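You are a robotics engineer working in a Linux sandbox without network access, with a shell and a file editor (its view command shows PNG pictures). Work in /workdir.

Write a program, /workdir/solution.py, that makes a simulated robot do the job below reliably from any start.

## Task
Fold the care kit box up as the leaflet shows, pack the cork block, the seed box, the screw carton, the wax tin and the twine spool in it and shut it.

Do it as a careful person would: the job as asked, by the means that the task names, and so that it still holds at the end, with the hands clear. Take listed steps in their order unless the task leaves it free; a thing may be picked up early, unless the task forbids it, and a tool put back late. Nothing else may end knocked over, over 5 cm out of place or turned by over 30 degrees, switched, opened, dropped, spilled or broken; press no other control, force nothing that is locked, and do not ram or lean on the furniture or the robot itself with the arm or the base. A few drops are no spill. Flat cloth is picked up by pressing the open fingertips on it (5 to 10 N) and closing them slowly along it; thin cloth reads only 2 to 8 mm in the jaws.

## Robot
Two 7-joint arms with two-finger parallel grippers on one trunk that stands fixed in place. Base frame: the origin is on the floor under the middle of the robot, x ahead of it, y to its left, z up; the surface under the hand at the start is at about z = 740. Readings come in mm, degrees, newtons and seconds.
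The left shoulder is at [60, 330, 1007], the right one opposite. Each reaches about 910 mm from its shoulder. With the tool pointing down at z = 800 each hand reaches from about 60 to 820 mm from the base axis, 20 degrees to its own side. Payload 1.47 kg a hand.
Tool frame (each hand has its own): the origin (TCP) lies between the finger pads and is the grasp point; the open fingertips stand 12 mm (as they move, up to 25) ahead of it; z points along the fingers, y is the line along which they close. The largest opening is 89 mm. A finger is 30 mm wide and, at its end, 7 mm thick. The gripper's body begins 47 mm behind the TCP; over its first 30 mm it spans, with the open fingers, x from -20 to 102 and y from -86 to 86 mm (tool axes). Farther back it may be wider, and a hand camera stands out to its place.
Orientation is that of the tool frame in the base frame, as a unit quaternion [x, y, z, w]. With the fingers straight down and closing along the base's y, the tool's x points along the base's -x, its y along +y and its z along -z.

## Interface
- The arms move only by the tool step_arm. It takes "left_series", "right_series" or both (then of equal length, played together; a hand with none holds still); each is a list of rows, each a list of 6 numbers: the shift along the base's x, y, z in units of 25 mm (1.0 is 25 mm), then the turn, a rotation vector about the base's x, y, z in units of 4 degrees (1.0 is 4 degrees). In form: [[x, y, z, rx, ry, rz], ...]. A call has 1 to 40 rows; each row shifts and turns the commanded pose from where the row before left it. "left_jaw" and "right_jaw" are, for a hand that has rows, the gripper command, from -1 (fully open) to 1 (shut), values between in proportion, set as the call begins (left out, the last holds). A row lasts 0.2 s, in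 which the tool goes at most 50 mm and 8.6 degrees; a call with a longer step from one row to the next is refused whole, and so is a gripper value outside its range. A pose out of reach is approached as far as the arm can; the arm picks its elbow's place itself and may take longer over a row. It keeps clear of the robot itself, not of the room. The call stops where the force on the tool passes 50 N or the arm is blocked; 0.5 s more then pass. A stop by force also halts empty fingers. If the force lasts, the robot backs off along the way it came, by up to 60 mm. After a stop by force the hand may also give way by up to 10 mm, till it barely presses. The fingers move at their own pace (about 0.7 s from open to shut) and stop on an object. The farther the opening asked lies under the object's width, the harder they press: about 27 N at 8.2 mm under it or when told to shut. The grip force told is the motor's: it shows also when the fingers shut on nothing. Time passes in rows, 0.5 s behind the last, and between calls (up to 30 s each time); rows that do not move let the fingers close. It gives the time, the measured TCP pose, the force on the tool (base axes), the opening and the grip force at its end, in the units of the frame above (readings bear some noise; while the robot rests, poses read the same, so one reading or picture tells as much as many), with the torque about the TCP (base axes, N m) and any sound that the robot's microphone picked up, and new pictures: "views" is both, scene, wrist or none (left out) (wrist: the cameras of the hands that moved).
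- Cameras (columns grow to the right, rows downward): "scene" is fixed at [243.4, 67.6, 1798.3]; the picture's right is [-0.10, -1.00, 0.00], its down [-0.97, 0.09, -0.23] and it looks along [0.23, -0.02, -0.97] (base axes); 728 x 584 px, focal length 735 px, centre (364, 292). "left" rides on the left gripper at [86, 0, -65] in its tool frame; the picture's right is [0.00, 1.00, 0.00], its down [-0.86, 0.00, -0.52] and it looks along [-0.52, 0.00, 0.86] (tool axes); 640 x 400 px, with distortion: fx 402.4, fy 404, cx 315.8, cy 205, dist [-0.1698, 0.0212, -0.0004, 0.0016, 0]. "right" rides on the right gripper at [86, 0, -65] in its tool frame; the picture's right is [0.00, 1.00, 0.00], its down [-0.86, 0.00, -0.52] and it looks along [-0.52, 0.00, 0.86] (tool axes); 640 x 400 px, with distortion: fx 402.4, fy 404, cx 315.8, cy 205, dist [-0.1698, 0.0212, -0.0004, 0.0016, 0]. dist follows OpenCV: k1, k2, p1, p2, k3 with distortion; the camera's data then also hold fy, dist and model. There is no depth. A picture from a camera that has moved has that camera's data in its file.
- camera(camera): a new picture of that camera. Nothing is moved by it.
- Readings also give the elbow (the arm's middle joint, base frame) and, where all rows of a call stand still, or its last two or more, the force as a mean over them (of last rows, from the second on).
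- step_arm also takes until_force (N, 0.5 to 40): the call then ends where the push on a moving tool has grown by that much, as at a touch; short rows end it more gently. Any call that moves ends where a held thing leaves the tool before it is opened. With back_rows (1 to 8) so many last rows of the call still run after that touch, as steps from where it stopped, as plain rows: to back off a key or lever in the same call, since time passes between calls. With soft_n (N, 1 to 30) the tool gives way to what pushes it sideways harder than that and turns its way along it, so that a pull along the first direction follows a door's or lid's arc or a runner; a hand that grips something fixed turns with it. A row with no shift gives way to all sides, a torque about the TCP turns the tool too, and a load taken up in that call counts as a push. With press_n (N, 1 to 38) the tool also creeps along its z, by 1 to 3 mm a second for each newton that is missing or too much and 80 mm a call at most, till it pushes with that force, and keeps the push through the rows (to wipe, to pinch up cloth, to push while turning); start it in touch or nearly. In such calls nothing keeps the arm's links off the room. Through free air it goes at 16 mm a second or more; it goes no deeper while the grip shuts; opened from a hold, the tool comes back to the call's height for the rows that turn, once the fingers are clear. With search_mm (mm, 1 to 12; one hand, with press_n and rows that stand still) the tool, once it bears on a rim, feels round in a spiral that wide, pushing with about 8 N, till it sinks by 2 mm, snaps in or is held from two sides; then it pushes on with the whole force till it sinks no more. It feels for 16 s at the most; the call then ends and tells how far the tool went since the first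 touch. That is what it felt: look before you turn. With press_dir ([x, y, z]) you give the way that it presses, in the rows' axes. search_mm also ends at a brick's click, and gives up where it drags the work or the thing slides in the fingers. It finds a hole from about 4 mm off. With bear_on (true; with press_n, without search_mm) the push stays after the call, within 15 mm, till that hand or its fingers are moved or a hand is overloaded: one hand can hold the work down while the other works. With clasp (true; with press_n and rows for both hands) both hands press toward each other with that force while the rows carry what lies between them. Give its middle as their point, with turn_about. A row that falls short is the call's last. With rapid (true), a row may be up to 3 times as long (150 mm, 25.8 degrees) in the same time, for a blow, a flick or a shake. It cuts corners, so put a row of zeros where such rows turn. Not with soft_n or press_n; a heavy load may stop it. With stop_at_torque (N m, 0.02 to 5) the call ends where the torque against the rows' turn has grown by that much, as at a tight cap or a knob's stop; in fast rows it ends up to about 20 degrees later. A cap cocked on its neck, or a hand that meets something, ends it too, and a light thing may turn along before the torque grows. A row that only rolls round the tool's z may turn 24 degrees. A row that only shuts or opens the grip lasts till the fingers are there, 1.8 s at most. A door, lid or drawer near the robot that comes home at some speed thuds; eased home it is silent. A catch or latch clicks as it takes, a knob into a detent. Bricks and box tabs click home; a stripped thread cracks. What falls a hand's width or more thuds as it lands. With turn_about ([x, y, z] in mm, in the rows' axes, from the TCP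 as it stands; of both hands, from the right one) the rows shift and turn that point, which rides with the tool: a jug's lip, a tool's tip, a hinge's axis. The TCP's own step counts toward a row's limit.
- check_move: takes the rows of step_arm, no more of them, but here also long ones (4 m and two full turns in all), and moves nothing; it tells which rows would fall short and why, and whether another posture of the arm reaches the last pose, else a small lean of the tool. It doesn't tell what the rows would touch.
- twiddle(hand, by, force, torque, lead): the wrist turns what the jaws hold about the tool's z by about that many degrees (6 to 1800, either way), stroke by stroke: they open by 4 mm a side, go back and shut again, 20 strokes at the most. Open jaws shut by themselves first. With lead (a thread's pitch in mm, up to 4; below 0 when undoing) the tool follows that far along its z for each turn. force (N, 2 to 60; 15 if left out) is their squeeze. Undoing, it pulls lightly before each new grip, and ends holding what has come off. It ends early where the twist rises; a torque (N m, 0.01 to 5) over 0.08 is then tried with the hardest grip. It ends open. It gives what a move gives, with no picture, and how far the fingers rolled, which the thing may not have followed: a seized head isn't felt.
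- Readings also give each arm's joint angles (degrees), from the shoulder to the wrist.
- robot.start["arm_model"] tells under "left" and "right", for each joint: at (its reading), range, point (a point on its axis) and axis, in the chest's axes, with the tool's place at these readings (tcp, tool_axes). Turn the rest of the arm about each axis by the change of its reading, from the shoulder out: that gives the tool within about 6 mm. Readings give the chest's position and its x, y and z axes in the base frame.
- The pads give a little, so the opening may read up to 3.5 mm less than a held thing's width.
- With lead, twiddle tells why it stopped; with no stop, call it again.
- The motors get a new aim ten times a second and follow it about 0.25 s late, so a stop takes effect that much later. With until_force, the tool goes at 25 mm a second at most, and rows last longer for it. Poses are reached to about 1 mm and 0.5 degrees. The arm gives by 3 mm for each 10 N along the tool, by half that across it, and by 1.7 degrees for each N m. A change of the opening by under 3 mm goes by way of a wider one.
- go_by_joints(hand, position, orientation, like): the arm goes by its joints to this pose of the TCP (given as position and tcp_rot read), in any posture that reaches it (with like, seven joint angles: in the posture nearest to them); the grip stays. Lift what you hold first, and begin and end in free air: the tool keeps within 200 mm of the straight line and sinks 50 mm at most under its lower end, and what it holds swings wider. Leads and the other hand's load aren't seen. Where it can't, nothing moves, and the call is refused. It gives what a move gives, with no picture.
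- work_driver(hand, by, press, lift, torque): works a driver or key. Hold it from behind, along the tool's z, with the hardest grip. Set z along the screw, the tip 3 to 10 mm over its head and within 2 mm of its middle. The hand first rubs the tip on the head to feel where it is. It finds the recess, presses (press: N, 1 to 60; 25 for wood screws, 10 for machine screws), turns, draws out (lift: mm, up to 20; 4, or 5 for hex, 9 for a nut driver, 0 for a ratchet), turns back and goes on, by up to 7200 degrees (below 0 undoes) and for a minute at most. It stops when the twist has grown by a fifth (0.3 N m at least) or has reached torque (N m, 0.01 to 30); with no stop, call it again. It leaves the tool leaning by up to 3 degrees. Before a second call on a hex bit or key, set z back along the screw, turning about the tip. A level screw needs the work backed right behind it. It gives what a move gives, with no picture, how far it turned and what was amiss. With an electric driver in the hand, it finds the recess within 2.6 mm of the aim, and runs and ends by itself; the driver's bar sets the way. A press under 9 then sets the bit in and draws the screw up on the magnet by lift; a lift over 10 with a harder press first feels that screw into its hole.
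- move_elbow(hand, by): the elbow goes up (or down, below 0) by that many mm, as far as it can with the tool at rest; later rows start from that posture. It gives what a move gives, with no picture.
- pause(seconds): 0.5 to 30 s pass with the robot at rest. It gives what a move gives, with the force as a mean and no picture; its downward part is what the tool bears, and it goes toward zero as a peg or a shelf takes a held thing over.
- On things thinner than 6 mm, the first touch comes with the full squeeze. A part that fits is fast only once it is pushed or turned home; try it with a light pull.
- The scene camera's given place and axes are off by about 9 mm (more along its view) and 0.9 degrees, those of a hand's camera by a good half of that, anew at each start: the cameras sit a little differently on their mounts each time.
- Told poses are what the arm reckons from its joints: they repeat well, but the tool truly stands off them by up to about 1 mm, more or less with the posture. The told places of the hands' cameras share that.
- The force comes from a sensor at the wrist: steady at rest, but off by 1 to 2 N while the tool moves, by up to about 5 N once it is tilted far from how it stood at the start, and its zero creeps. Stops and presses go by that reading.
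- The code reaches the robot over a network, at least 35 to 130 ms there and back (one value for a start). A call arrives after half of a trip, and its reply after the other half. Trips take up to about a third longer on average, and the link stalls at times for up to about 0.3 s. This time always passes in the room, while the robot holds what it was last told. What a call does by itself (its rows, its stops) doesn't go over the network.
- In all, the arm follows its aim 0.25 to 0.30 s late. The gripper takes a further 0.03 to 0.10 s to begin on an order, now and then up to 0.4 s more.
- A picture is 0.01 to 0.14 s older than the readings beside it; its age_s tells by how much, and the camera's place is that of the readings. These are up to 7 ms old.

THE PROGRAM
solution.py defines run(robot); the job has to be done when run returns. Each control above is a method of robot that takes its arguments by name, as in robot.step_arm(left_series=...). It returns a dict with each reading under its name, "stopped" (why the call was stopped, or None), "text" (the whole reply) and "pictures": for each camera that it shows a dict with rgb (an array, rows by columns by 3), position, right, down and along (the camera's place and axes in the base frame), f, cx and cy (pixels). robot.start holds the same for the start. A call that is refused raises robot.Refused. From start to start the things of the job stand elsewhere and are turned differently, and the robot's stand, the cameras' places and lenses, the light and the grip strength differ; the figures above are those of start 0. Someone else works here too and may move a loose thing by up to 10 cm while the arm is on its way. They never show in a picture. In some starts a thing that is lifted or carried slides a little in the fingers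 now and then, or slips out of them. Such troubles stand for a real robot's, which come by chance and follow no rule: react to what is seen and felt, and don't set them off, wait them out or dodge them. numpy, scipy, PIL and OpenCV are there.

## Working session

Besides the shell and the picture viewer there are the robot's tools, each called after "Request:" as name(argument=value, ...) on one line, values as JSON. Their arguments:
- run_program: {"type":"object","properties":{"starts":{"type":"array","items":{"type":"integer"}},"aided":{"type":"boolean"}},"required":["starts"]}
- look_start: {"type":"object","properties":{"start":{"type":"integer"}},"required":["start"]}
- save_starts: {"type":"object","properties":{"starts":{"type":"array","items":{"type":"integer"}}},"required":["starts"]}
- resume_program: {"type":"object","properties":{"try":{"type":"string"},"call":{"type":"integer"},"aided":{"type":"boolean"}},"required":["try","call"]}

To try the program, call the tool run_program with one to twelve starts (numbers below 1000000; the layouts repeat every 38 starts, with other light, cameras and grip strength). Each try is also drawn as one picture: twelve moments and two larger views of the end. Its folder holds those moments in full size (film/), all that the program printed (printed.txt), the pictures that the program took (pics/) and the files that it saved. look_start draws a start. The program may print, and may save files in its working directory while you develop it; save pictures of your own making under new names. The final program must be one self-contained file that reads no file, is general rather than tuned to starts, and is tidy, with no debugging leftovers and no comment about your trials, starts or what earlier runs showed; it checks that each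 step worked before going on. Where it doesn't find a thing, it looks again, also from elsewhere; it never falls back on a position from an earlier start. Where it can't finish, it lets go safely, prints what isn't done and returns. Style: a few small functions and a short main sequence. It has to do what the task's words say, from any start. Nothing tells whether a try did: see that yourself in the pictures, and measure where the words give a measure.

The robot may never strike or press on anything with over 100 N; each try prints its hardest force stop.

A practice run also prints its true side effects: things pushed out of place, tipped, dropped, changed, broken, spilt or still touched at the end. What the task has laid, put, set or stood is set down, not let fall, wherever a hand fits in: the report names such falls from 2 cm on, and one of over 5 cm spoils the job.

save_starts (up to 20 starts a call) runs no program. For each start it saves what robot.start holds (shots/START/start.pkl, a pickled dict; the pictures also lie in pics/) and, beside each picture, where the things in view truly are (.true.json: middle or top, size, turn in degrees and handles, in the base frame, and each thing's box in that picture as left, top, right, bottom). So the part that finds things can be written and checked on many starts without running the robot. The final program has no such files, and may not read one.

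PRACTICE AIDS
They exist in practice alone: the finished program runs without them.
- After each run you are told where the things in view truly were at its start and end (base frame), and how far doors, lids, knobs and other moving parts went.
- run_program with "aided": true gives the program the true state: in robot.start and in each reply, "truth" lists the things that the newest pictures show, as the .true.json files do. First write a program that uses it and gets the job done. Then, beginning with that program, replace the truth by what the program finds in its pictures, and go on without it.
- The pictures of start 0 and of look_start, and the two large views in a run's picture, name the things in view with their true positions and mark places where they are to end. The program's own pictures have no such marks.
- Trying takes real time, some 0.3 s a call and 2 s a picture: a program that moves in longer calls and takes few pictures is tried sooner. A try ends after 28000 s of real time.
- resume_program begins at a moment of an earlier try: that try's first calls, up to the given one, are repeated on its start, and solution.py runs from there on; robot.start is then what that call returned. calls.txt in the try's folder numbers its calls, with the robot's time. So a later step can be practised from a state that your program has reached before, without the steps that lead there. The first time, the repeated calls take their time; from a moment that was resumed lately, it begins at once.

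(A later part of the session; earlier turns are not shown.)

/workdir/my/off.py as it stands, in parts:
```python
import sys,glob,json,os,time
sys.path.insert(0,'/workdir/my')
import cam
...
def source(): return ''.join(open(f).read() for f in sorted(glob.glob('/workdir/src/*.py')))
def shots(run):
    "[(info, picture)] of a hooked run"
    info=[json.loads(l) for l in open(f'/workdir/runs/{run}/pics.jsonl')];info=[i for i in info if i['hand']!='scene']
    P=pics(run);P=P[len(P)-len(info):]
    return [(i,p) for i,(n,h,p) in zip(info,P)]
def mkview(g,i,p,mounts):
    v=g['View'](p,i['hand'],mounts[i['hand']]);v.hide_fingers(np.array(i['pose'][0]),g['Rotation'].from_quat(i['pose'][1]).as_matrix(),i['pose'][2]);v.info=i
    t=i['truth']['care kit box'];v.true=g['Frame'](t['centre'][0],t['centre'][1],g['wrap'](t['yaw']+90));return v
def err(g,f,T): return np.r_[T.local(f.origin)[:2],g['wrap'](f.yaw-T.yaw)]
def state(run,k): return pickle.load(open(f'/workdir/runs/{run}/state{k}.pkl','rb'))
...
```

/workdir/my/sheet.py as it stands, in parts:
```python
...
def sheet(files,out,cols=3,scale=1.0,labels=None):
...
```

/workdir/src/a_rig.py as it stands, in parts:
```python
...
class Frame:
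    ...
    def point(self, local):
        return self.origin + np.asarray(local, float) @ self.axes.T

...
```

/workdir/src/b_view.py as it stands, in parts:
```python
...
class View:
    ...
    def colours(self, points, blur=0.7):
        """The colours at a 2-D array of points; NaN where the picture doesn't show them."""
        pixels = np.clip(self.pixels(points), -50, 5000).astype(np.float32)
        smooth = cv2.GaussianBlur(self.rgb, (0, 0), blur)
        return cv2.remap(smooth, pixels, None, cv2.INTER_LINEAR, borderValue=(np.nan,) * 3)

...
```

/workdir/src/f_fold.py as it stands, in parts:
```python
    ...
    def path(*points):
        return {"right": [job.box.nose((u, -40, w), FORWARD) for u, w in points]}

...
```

```bash
cd /workdir; for r in runs/057_* runs/058_*; do echo -n "$(basename $r) "; grep -B3 "press<bear_on<bear_on R" $r/log.txt | grep -A1 -B1 "raise_front_wall<lock" | grep -E "raise_front_wall<lock" | grep -v press | sed -n 1,2p | sed 's/.*R \[/[/' | tr -s ' ' | tr '\n' ' '; grep -m1 "roll_inner_wall PIC" $r/log.txt | grep -o -E "(fw|wt|iw|ls|rs|lfe|rfe)=[0-9]+" | sort | tr '\n' ' '; grep -m3 " crease_front_wall R" $r/log.txt | sed -n 2p | sed 's/.*R \[/[/' | tr -s ' '; done; ls my
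```

```text
057_start10 [-41.7 -52.3 22.2] F[-4.2 -0.2 2. ] g64.8 [-44. -54.6 0.4] F[-3.5 -1.8 6.2] g65.2 fw=86 iw=5 lfe=93 rfe=93 rs=82 wt=64 [-87.4 -22.7 35.3] F[-0.8 0.8 2.7] g0.0
057_start13 [-42.1 -52.1 20.7] F[-4.3 -1.1 1.2] g64.8 [-44. -53.4 1.8] F[-3.7 -1.1 7.7] g65.9 fw=86 iw=4 lfe=99 rfe=97 rs=82 wt=69 [-88.6 -22.7 34.1] F[-2.6 0.6 1.7] g0.0
057_start14 [-42.2 -51.2 22. ] F[-4.2 0.8 2.6] g64.4 [-43.6 -54.4 1.3] F[-2.7 -0.7 9. ] g66.4 fw=83 iw=5 lfe=94 rfe=95 rs=81 wt=67 [-88.3 -23.9 34.4] F[-1.7 0.4 1.9] g0.0
057_start19 [-42.2 -53. 21. ] F[-4. -1. 1.2] g64.8 [-43.5 -54. 1.7] F[-3. -1.3 8.9] g66.5 fw=84 iw=4 lfe=98 rfe=96 rs=81 wt=69 [-86.8 -23.4 35.8] F[-0.7 0.2 2.3] g0.0
057_start23 [-42.4 -52.8 22.2] F[-3.8 -1.9 2.1] g64.8 [-43.6 -53.4 1.8] F[-4.3 -2.2 9.4] g66.8 fw=82 iw=5 lfe=93 rfe=92 rs=82 wt=69 [-88.9 -23.3 34.9] F[-2.6 0.3 1. ] g0.0
057_start24 [-40.7 -52.7 20.8] F[-1.2 -0.4 -1.5] g74.5 [-44.5 -54.3 1. ] F[-2.6 -0.7 6.4] g65.3 fw=83 iw=7 lfe=91 rfe=91 rs=82 wt=66 [-87.3 -23.5 35.1] F[-0.5 0.3 2.3] g0.0
057_start6 [-42.2 -52.4 20.9] F[-4.8 0.1 2.2] g64.8 [-43.2 -53.3 0.8] F[-2.5 -0.3 6.5] g65.1 fw=86 iw=3 lfe=94 rfe=96 rs=82 wt=66 [-87.1 -23.2 35.4] F[-0.8 -0.1 2.6] g0.0
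057_start9 058_start12 [-42. -52.3 21.9] F[-3.9 0.1 2.7] g65.3 [-43.6 -53.8 -0.6] F[-3. -0.7 4.7] g65.7 fw=85 iw=7 lfe=95 rfe=95 rs=81 wt=63 [-87.6 -23.9 34.7] F[-0.8 0.5 2.5] g0.0
058_start13 [-91.1 -26. 33. ] F[-0.1 0.2 0. ] g0.0
058_start15 [-41.5 -52.1 22.6] F[-4.1 -0.4 1.8] g65.2 [-44.3 -53.8 1.7] F[-3.4 -1.4 8.8] g66.7 fw=85 iw=4 lfe=97 rfe=96 rs=82 wt=68 [-87.7 -22.8 35.4] F[-1.2 -0. 1.7] g0.0
058_start18 [-42.1 -52.4 22.2] F[-4.7 -0.2 2.1] g64.8 [-43.8 -54. 0.4] F[-3.2 0.3 6.4] g65.5 fw=86 iw=6 lfe=97 rfe=97 rs=81 wt=64 [-87.9 -24. 35. ] F[-1.1 -0.5 2. ] g0.0
058_start23 [-41.3 -50.7 23.2] F[-4.3 -0.5 2.3] g65.2 [-43.7 -53.9 0.6] F[-3.4 -1.3 6.6] g66.4 fw=86 iw=6 lfe=96 rfe=93 rs=82 wt=64 [-87.8 -22.9 35.6] F[-1. 0.1 1.9] g0.0
058_start4 [-40.9 -51. 22.1] F[-3.7 0.9 2.8] g64.4 [-43. -53.3 9.7] F[-7.9 -1.8 27.5] g70.5 fw=87 iw=4 lfe=97 rfe=97 rs=82 wt=65 [-87.8 -23.1 35.2] F[-0.4 0.4 2.2] g0.0
058_start7 [-42.2 -52.1 22.1] F[-4.4 -0.5 2.1] g64.8 [-43.6 -53.8 7. ] F[-7.9 -3.5 23.6] g71.2 fw=84 iw=1 lfe=89 rfe=89 rs=80 wt=53 [-87.8 -23.8 35.7] F[-1.1 0. 1.8] g0.0
058_start9 [-42.3 -52.1 22.1] F[-4.5 -0. 2. ] g65.3 [-44. -53.6 0.3] F[-3.5 -1. 7.4] g66.7 fw=85 iw=5 lfe=97 ls=81 rfe=97 rs=82 wt=68 [-88. -23.4 34.9] F[-2.6 0.5 1.5] g0.0
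a.png
b.png
brief.sh
build.sh
cam.py
close_ok.py
e1.py
hook.py
lib.py
maps.py
off.py
s1.png
s2.png
sheet.py
src_048
src_053
src_057
sub.py
x_after.py
x_base.py
x_roll.py
xl.sh
```

```bash
cd /workdir; cat > /tmp/t16.py <<'E'
import sys; sys.path.insert(0,'/workdir/my')
from off import *; from sheet import sheet
import cv2
g={}; exec(source(),g)
ims=[]
for run in sys.argv[1:]:
    st=state(run,7)
    for i,p in shots(run):
        if 'roll_inner' in i['where']:
            v=g['View'](p,i['hand'],st['mounts'][i['hand']]); t=i['truth']['care kit box']; F=g['Frame'](*i['box'])
            # resample on the plane v=-46 (u,w)
            us=np.arange(-130,60,.3); ws=np.arange(130,-10,-.3)
            P=np.stack(np.broadcast_arrays(us[None,:],-46.,ws[:,None]),-1)
            im=np.nan_to_num(v.colours(F.point(P),0.3),nan=0)
            im=np.ascontiguousarray((255*(np.clip(im,0,255)/255)**.55)[...,::-1].astype(np.uint8))
            for u in range(-120,60,20): cv2.line(im,(int((u+130)/.3),0),(int((u+130)/.3),470),(0,255,0),1); cv2.putText(im,str(u),(int((u+130)/.3),460),0,.4,(0,0,255))
            for w in range(0,130,20): cv2.line(im,(0,int((130-w)/.3)),(640,int((130-w)/.3)),(0,255,0),1); cv2.putText(im,str(w),(0,int((130-w)/.3)),0,.4,(0,0,255))
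            ims+= [np.ascontiguousarray((255*(p['rgb']/255)**.6)[...,::-1].astype(np.uint8)),im]; break
sheet(ims,'/tmp/s.png',2,1.0,[str(k) for k in range(len(ims))])
E
python3 /tmp/t16.py 058_start7 058_start9
```

```text
(no output)
```

View /tmp/s.png

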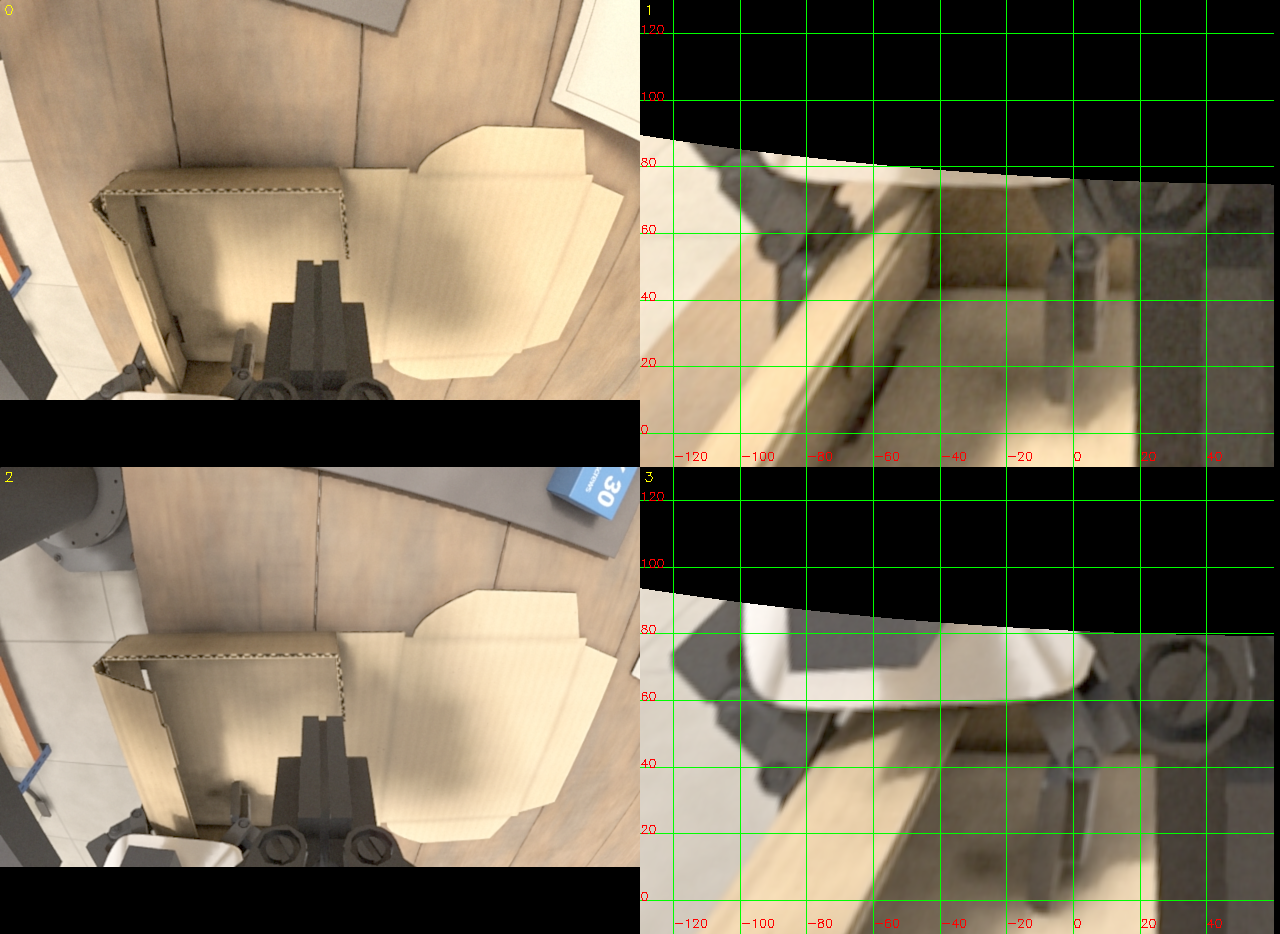

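```bash
cd /workdir && wc -l src/*.py
```

```text
  274 src/a_rig.py
  187 src/b_view.py
   52 src/c_model.py
   63 src/d_ground.py
  163 src/e_job.py
  256 src/f_fold.py
  108 src/g_goods.py
  155 src/h_pack.py
  129 src/i_shut.py
 1387 total
```

```bash
cd /workdir && cat src/a_rig.py src/e_job.py
```

```text
"""Fold the care kit box, pack the five goods in it and shut it.

Lengths are in mm, angles in degrees. In the box's frame u runs from the middle
of its base toward the lid, v to the left and w up from the table.
"""
import re
from functools import partial

import cv2
import numpy as np
from scipy.optimize import least_squares
from scipy.spatial.transform import Rotation

TABLE = 740.0
CARD = 2.7
TIP = 24.5            # shut fingertips, ahead of the TCP
HALF_FINGER = 15.0
WRIST = 240.0         # wrist, behind the TCP
REACH = 700.0         # wrist, from the shoulder
GIVE = 0.95           # of an arm that bears on the table, for each newton
ALONG, ACROSS, UP = np.eye(3)
SIDE = {"left": 1, "right": -1}
OTHER = {"left": "right", "right": "left"}
SLID_OUT = "left the tool"
SHOULDER = {"left": np.array([60.0, 330.0, 1007.0]), "right": np.array([60.0, -330.0, 1007.0])}


class Trouble(Exception):
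    """A step of the job could not be done."""


def require(condition, complaint):
    if not condition:
        raise Trouble(complaint)


# ---------------------------------------------------------------- geometry

def unit(vector):
    return np.asarray(vector, float) / np.linalg.norm(vector)


def turn(axis, angle):
    return Rotation.from_rotvec(unit(axis) * np.radians(angle)).as_matrix()


def heading(angle):
    return turn(UP, angle)[:, 0]


def bearing(vector):
    return np.degrees(np.arctan2(vector[1], vector[0]))


def wrap(angle, period=360):
    return (angle + period / 2) % period - period / 2


def down(azimuth):
    """Tool axes with the fingers straight down and the camera toward this azimuth."""
    return turn(UP, azimuth) @ np.diag([1.0, -1.0, -1.0])


def outward(hand):
    return down(90 * SIDE[hand])


def tip_ahead(gap):
    """How far the fingertips stand ahead of the TCP at this opening."""
    return 25 - 13 * ((gap - 12) / 77) ** 2


class Frame:
    """A place and a heading on the table."""

    def __init__(self, x, y, yaw=0.0):
        self.x, self.y, self.yaw = x, y, yaw
        self.origin = np.array([x, y, TABLE])
        self.axes = turn(UP, yaw)

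    def point(self, local):
        return self.origin + np.asarray(local, float) @ self.axes.T

    def local(self, point):
        return (np.asarray(point, float) - self.origin) @ self.axes

    def is_near(self, other, mm, degrees):
        return np.linalg.norm(self.origin - other.origin) < mm and abs(wrap(self.yaw - other.yaw)) < degrees

    def tips(self, local, tool):
        """The pose that has the middle of the shut fingertips at this point."""
        return self.point(local - TIP * tool[:, 2]), self.axes @ tool

    def nose(self, local, tool, ahead=TIP):
        """The pose that has the fingertips' edge that faces away from the camera at this point."""
        return self.point(local - ahead * tool[:, 2] + HALF_FINGER * tool[:, 0]), self.axes @ tool

    def pad(self, local, tool, gap):
        """The pose that has the tip of the pad that is nearer to the robot at this point."""
        across = tool[:, 1] * np.sign(tool[0, 1])
        return self.point(local - tip_ahead(gap) * tool[:, 2] + gap / 2 * across), self.axes @ tool


ROOM = Frame(0.0, 0.0)


def roll(hand, position, tool):
    """The camera's azimuth, counted from the way that the arm points."""
    return wrap(bearing(tool[:, 0]) - bearing(position - SHOULDER[hand]))


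def within_reach(hand, position, tool):
    """Lean the tool about its fingertips as little as the arm's reach needs."""
    tips = position + TIP * tool[:, 2]
    axis = np.cross(UP, SHOULDER[hand] - position)
    for lean in range(26):
        leaned = turn(axis, lean) @ tool
        if np.linalg.norm(tips - (TIP + WRIST) * leaned[:, 2] - SHOULDER[hand]) <= REACH:
            break
    return tips - TIP * leaned[:, 2], leaned


def row(shift, spin=(0, 0, 0)):
    return [*(np.asarray(shift, float) / 25), *(np.asarray(spin, float) / 4)]


STILL = row((0, 0, 0))


# ---------------------------------------------------------------- the robot

class Rig:
    """The robot, its latest readings and what is known of its hand cameras."""

    def __init__(self, robot):
        self.robot = robot
        self.now = robot.start
        self.mounts = {hand: np.zeros(6) for hand in SIDE}
        self.bearing = {}

    def call(self, control, **arguments):
        self.now = getattr(self.robot, control)(**arguments)
        return self.now["stopped"]

    def pose(self, hand):
        tool = Rotation.from_quat(self.now[hand + "_tcp_rot"]).as_matrix()
        return np.array(self.now[hand + "_position"], float), tool

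    def tips(self, hand):
        position, tool = self.pose(hand)
        return position + TIP * tool[:, 2]

    def force(self, hand):
        return np.array(self.now[hand + "_contact_force"], float)

    def gap(self, hand):
        return self.now[hand + "_finger_gap"]

    def wound(self, hand):
        """The wrist's roll as it stands, which may be over half a turn."""
        joint = SIDE[hand] * self.now[hand + "_joint angles"][6]
        return joint + wrap(roll(hand, *self.pose(hand)) - joint)

    def raise_elbow(self, hand):
        """Put the elbow back up if rolling the wrist has swung it out."""
        if abs(self.now[hand + "_joint angles"][2]) > 35:
            self.call("move_elbow", hand=hand, by=150)

    def look(self, hand):
        self.raise_elbow(hand)
        view = View(self.robot.camera(camera=hand)["pictures"][hand], hand, self.mounts[hand])
        view.hide_fingers(*self.pose(hand), self.gap(hand))
        return view

    def settle(self, hand, position, tool):
        """Go by the joints to a pose, with the elbow up and the wrist unwound."""
        side = SIDE[hand]
        like = [-side * bearing(position - SHOULDER[hand]), 15, 0, 110, 0, 60, side * roll(hand, position, tool)]
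        self.call("go_by_joints", hand=hand, position=position.tolist(),
                  orientation=Rotation.from_matrix(tool).as_quat().tolist(), like=[float(a) for a in like])

    def rows(self, paths, mm, degrees):
        """Rows that take each hand through its poses, the hands keeping in step."""
        at = {hand: self.pose(hand) for hand in paths}
        rows = {hand: [] for hand in paths}
        for k in range(max(map(len, paths.values()))):
            legs = {}
            for hand, path in paths.items():
                goal = within_reach(hand, *path[min(k, len(path) - 1)])
                spin = Rotation.from_matrix(goal[1] @ at[hand][1].T).as_rotvec()
                legs[hand] = goal[0] - at[hand][0], np.degrees(spin)
                at[hand] = goal
            count = 1 + int(max(max(np.linalg.norm(shift) / mm, np.linalg.norm(spin) / degrees)
                                for shift, spin in legs.values()))
            for hand, (shift, spin) in legs.items():
                rows[hand] += [row(shift / count, spin / count)] * count
        return rows

    def play(self, rows, gap=None, **options):
        """Play the rows; tell why they were stopped, if they were."""
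        for first in range(0, len(next(iter(rows.values()))), 40):
            arguments = {hand + "_series": series[first:first + 40] for hand, series in rows.items()}
            if gap is not None and first == 0:
                arguments.update({hand + "_jaw": float(np.clip(1 - gap / 44.5, -1, 1)) for hand in rows})
            stopped = self.call("step_arm", **arguments, **options)
            if stopped:
                return stopped
        return None

    def attempt(self, paths, mm=40, degrees=8, gap=None, rest=0, **options):
        """Move along the paths; tell why their end was not reached, if it wasn't."""
        self.ease_off(*paths)
        rows = self.rows(paths, mm, degrees)
        stopped = self.play({hand: series + [STILL] * rest for hand, series in rows.items()}, gap, **options)
        short = max(np.linalg.norm(self.pose(hand)[0] - within_reach(hand, *path[-1])[0]) for hand, path in paths.items())
        return stopped or ("the place is out of reach" if "out of reach" in self.now["text"] and short > 6 else None)

    def move(self, paths, **options):
        """Move along the paths to their end, also when card slides out of the fingers on the way."""
        for _ in range(4):
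            stopped = self.attempt(paths, **options)
            if not stopped or SLID_OUT not in stopped:
                break
            for hand, push in self.bearing.items():
                if self.force(hand)[2] < np.linalg.norm(push) / 2:
                    self.bear_on(hand, push)
            paths = {hand: path[np.argmin([np.linalg.norm(pose[0] - self.pose(hand)[0]) for pose in path]):]
                     for hand, path in paths.items()}
        require(not stopped, stopped)

    def lifted(self, hand, height):
        """The hand's pose, raised until its fingertips are at least this high."""
        position, tool = self.pose(hand)
        return position + UP * max(0, TABLE + height - self.tips(hand)[2]), tool

    def shifted(self, hand, position):
        """The hand's pose at another place, with the wrist's roll kept."""
        start, tool = self.pose(hand)
        return position, turn(UP, bearing(position - SHOULDER[hand]) - bearing(start - SHOULDER[hand])) @ tool

    def swing(self, hand, position, tool, clear=0):
        """A path up to a clear height and over to a pose, the wrist rolling the way that its joint allows."""
        start, now = self.lifted(hand, clear)
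        change = roll(hand, position, tool) - self.wound(hand)
        shares = (0, 1 / 3, 2 / 3) if abs(change) > 120 else (0,)
        return {hand: [(start + (position - start) * share, turn(UP, change * share) @ now) for share in shares]
                + [(position, tool)]}

    def grip(self, hand, gap):
        self.play({hand: [STILL] * 4}, gap)
        return self.gap(hand)

    def press(self, hand, newtons, direction, rows, **options):
        """Play the rows while pressing, also on from where card slides out of the fingers."""
        for _ in range(4):
            stopped = self.play({hand: rows}, press_n=newtons, press_dir=unit(direction).tolist(), **options)
            if not stopped or SLID_OUT not in stopped:
                break
            rows = rows[int(re.search(r"\d+", stopped).group()) - 1:]
        require(not stopped, stopped)

    def bear_on(self, hand, push):
        """Push with this force and keep pushing while the other hand works."""
        newtons = float(np.linalg.norm(push))
        self.press(hand, newtons, push, [STILL] * 9, bear_on=True)
        self.bearing[hand] = push
        require(self.force(hand)[2] > newtons / 2 and abs(self.tips(hand)[2] - TABLE) < 10,
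                "the %s hand doesn't hold the box down" % hand)

    def ease_off(self, *hands):
        """Take a lasting push back the way it was put on, so that the fingers don't drag the card."""
        for hand in hands:
            if hand in self.bearing:
                self.play({hand: [row(-GIVE * self.bearing.pop(hand) / 3)] * 3})


# ---------------------------------------------------------------- the job's state

TRAVEL = 66           # fingertips pass over everything that stands on the table
LOOK = 146
FORWARD, BACKWARD = down(0), down(180)
SURVEY = {"right": [(400, -200, 275, 180), (480, -120, 195, 90), (560, -200, 235, 0), (500, -260, 125, -90)],
          "left": [(420, 200, 275, 180), (400, -80, 235, 180), (450, -150, 155, -90), (520, -60, 195, 0),
                   (500, -40, 115, 90)]}
PARKED = {"right": ROOM.tips((480, -480, 180), outward("right")), "left": ROOM.tips((480, 200, 180), outward("left"))}


class Job:
    """The robot, the table, where the box stands and what has been done to it."""

    def __init__(self, robot):
        self.rig = Rig(robot)
        self.ground = None
        self.box = self.station = ROOM
        self.placing = None
        self.flat = {(panel, hand) for panel in CUTS if panel not in BEHIND_EARS for hand in SIDE}
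        self.goods = {data[0]: Good(*data) for data in GOODS}

    def edges(self, hand):
        """The box's edges that this hand's camera can go by."""
        flat = [on_side(side, CUTS[panel]) for panel, side in sorted(self.flat)]
        return np.vstack(flat + ([] if ("slot", hand) in self.flat else [on_side(hand, TRAY)]))

    def lift(self, *panels, hands=tuple(SIDE)):
        """Note that these panels no longer lie flat."""
        self.flat -= {(panel, hand) for panel in panels for hand in hands}

    def lies_flat(self, view, panel):
        return shows(view, on_side(view.hand, CUTS[panel]), self.box)

    def is_moved(self):
        return not self.box.is_near(self.station, 25, 8)

    def go(self, hand, points, tool=None, **options):
        """Take the fingertips through points of the box's frame."""
        tool = outward(hand) if tool is None else tool
        self.rig.move({hand: [self.box.tips(point, tool) for point in points]}, **options)

    def rise(self, *hands, height=TRAVEL):
        self.rig.move({hand: [self.rig.lifted(hand, height)] for hand in hands})

    def hover(self, hand, u, v, height=LOOK):
        """The path up and over to a place beside or above the box."""
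        return self.rig.swing(hand, *self.box.tips((u, v, height), outward(hand)), clear=TRAVEL)

    def recognise(self, view):
        """Find the box anew in a picture: near where it stood and, unless it is right there, farther off too."""
        edges, best, found = self.edges(view.hand), 0.5, None
        for span, spin, step, doubt in ((12, 5, 1.5, 0), (140, 45, 3, 0.12)):
            yaws = self.box.yaw + np.arange(-spin, spin + 0.1, step / 2)
            frame = refine([view], edges, search([view], edges, self.box, span, yaws, step))
            quality = agreement([view], edges, frame) - doubt
            if quality > best:
                best, found = quality, frame
            if found and (best > 0.88 or found.is_near(self.box, 4, 1.5)):
                break
        self.box = found or self.box
        return bool(found)

    def locate(self, hand, u, v):
        """Look at the box from above this place, and from higher up if it doesn't show."""
        for height in (LOOK, LOOK + 60, LOOK + 120):
            self.rig.move(self.hover(hand, u, v, height), gap=0)
            view = self.rig.look(hand)
            if self.recognise(view):
                return view
        raise Trouble("the box is not to be seen")

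    def confirm(self, hand, u, v):
        view = self.locate(hand, u, v)
        require(not self.is_moved(), "the box has been moved")
        return view

    def bear_on(self, hand, newtons, against=(0, 0, 0)):
        """Press down and keep pressing; the slant toward the shoulder makes up for the arm's give."""
        inward = unit((SHOULDER[hand] - self.rig.tips(hand)) * [1, 1, 0])
        self.rig.bear_on(hand, newtons * unit(0.33 * inward + self.box.axes @ against - UP))

    def pin(self, hand, look, spot, against, lean=0):
        """Look with one hand, and pin the box down with the other, braced against the push that is to come."""
        other = OTHER[hand]
        self.rig.move(self.hover(hand, *look) | self.hover(other, *spot, TRAVEL), gap=0)
        self.confirm(hand, *look)
        self.go(other, [(*spot, TRAVEL), (*spot, 8.5)], turn(ACROSS, -lean) @ outward(other), mm=20)
        self.bear_on(other, 35, against)
        return self.confirm(hand, *look)


# ---------------------------------------------------------------- finding and placing the blank

def survey(job):
    """Look at the table with both hands; find the blank, the cameras' mounts and the free room."""
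    rig = job.rig
    for shift in ((0, 0, 0), (40, 40, 30)):
        poses = {hand: [ROOM.tips(np.add(stop[:3], shift), down(stop[3])) for stop in SURVEY[hand]] for hand in SIDE}
        for hand in SIDE:
            rig.settle(hand, *poses[hand][0])
        views = []
        for hand in ("right", "left"):
            for pose in poses[hand]:
                rig.move({hand: [pose]}, gap=89)
                views.append(rig.look(hand))
            if hand == "right":
                rig.move({hand: [PARKED[hand]]})
        blank = search(views, BLANK[::2], Frame(540, -100), 320, range(-180, 180, 3), 4)
        blank = refine(views, BLANK, blank, rig.mounts, windows=(10, 7, 4, 2.5, 2))
        if all(agreement([view for view in views if view.hand == hand], BLANK, blank) > 0.5 for hand in SIDE):
            job.box, job.station, job.ground = blank, blank, Ground(views, blank)
            return
        rig.mounts = {hand: np.zeros(6) for hand in SIDE}
    raise Trouble("the flat box is not to be seen")


def slide_blank(job, goal):
    """Slide the blank under two fingertips, each pressing on one of its small panels."""
    spots = [(u, v * SIDE[hand], 0) for panel, u, v in (("front ear", -98, 123), ("back ear", 96, 123), ("wing", 198, 114))
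             for hand in SIDE if (panel, hand) in job.flat]

    def cost(pair):
        left, right = (np.array([job.box.point(spot), goal.point(spot)]) for spot in pair)
        far = max(np.linalg.norm(left - SHOULDER["left"], axis=1).max(), np.linalg.norm(right - SHOULDER["right"], axis=1).max())
        overhang = job.ground.edge + 28 - min(left[:, 0].min(), right[:, 0].min())
        crowding = 150 - (left[:, 1] - right[:, 1]).min()
        return max(far, 700) - 0.3 * np.linalg.norm(left[0] - right[0]) + 20 * max(0, overhang, crowding)

    pair = dict(zip(SIDE, min(((left, right) for left in spots for right in spots), key=cost)))

    def poses(frame, height):
        return {hand: ROOM.tips(frame.point(spot) + UP * (height - TABLE), outward(hand)) for hand, spot in pair.items()}

    job.rig.move({hand: [job.rig.lifted(hand, TRAVEL), poses(job.box, TRAVEL)[hand], poses(job.box, 6)[hand]]
                  for hand in pair}, gap=0)
    way = [Frame(job.box.x + part * (goal.x - job.box.x), job.box.y + part * (goal.y - job.box.y),
                 job.box.yaw + part * wrap(goal.yaw - job.box.yaw)) for part in (0.5, 1)]
    rows = job.rig.rows({hand: [poses(frame, 6)[hand] for frame in way] for hand in pair}, mm=8, degrees=3)
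    job.rig.play({hand: [STILL] * 5 + series for hand, series in rows.items()}, press_n=14, press_dir=[0, 0, -1])
    job.box = goal
    job.rise(*pair)


def place_blank(job):
    """Bring the blank square in front of the robot, where both hands reach all round it."""
    goal = job.ground.place(max(460, job.ground.edge + 50), TRAY_ROOM)
    for _ in range(12):
        room = [job.ground.clearance(frame.point(TRAY_ROOM)).min() for frame in (job.box, goal)]
        if job.box.is_near(goal, 16, 4) and room[0] > min(0, room[1] - 8):
            return
        slide_blank(job, job.ground.waypoint(job.box, goal))
        job.locate("right", *job.box.local(job.box.point((40, 0, 0)) - 130 * ACROSS)[:2])
    require(job.box.is_near(goal, 30, 10), "the flat box doesn't slide into reach")


def true_cameras(job):
    """Fit the cameras' mounts once more, from where they look while the hands work."""
    job.rig.move(job.hover("left", 0, 135) | job.hover("right", 0, -135))
    views = [job.confirm(hand, 0, 135 * SIDE[hand]) for hand in SIDE]
    job.box = refine(views, BLANK, job.box, job.rig.mounts, windows=(5, 3, 2))
```

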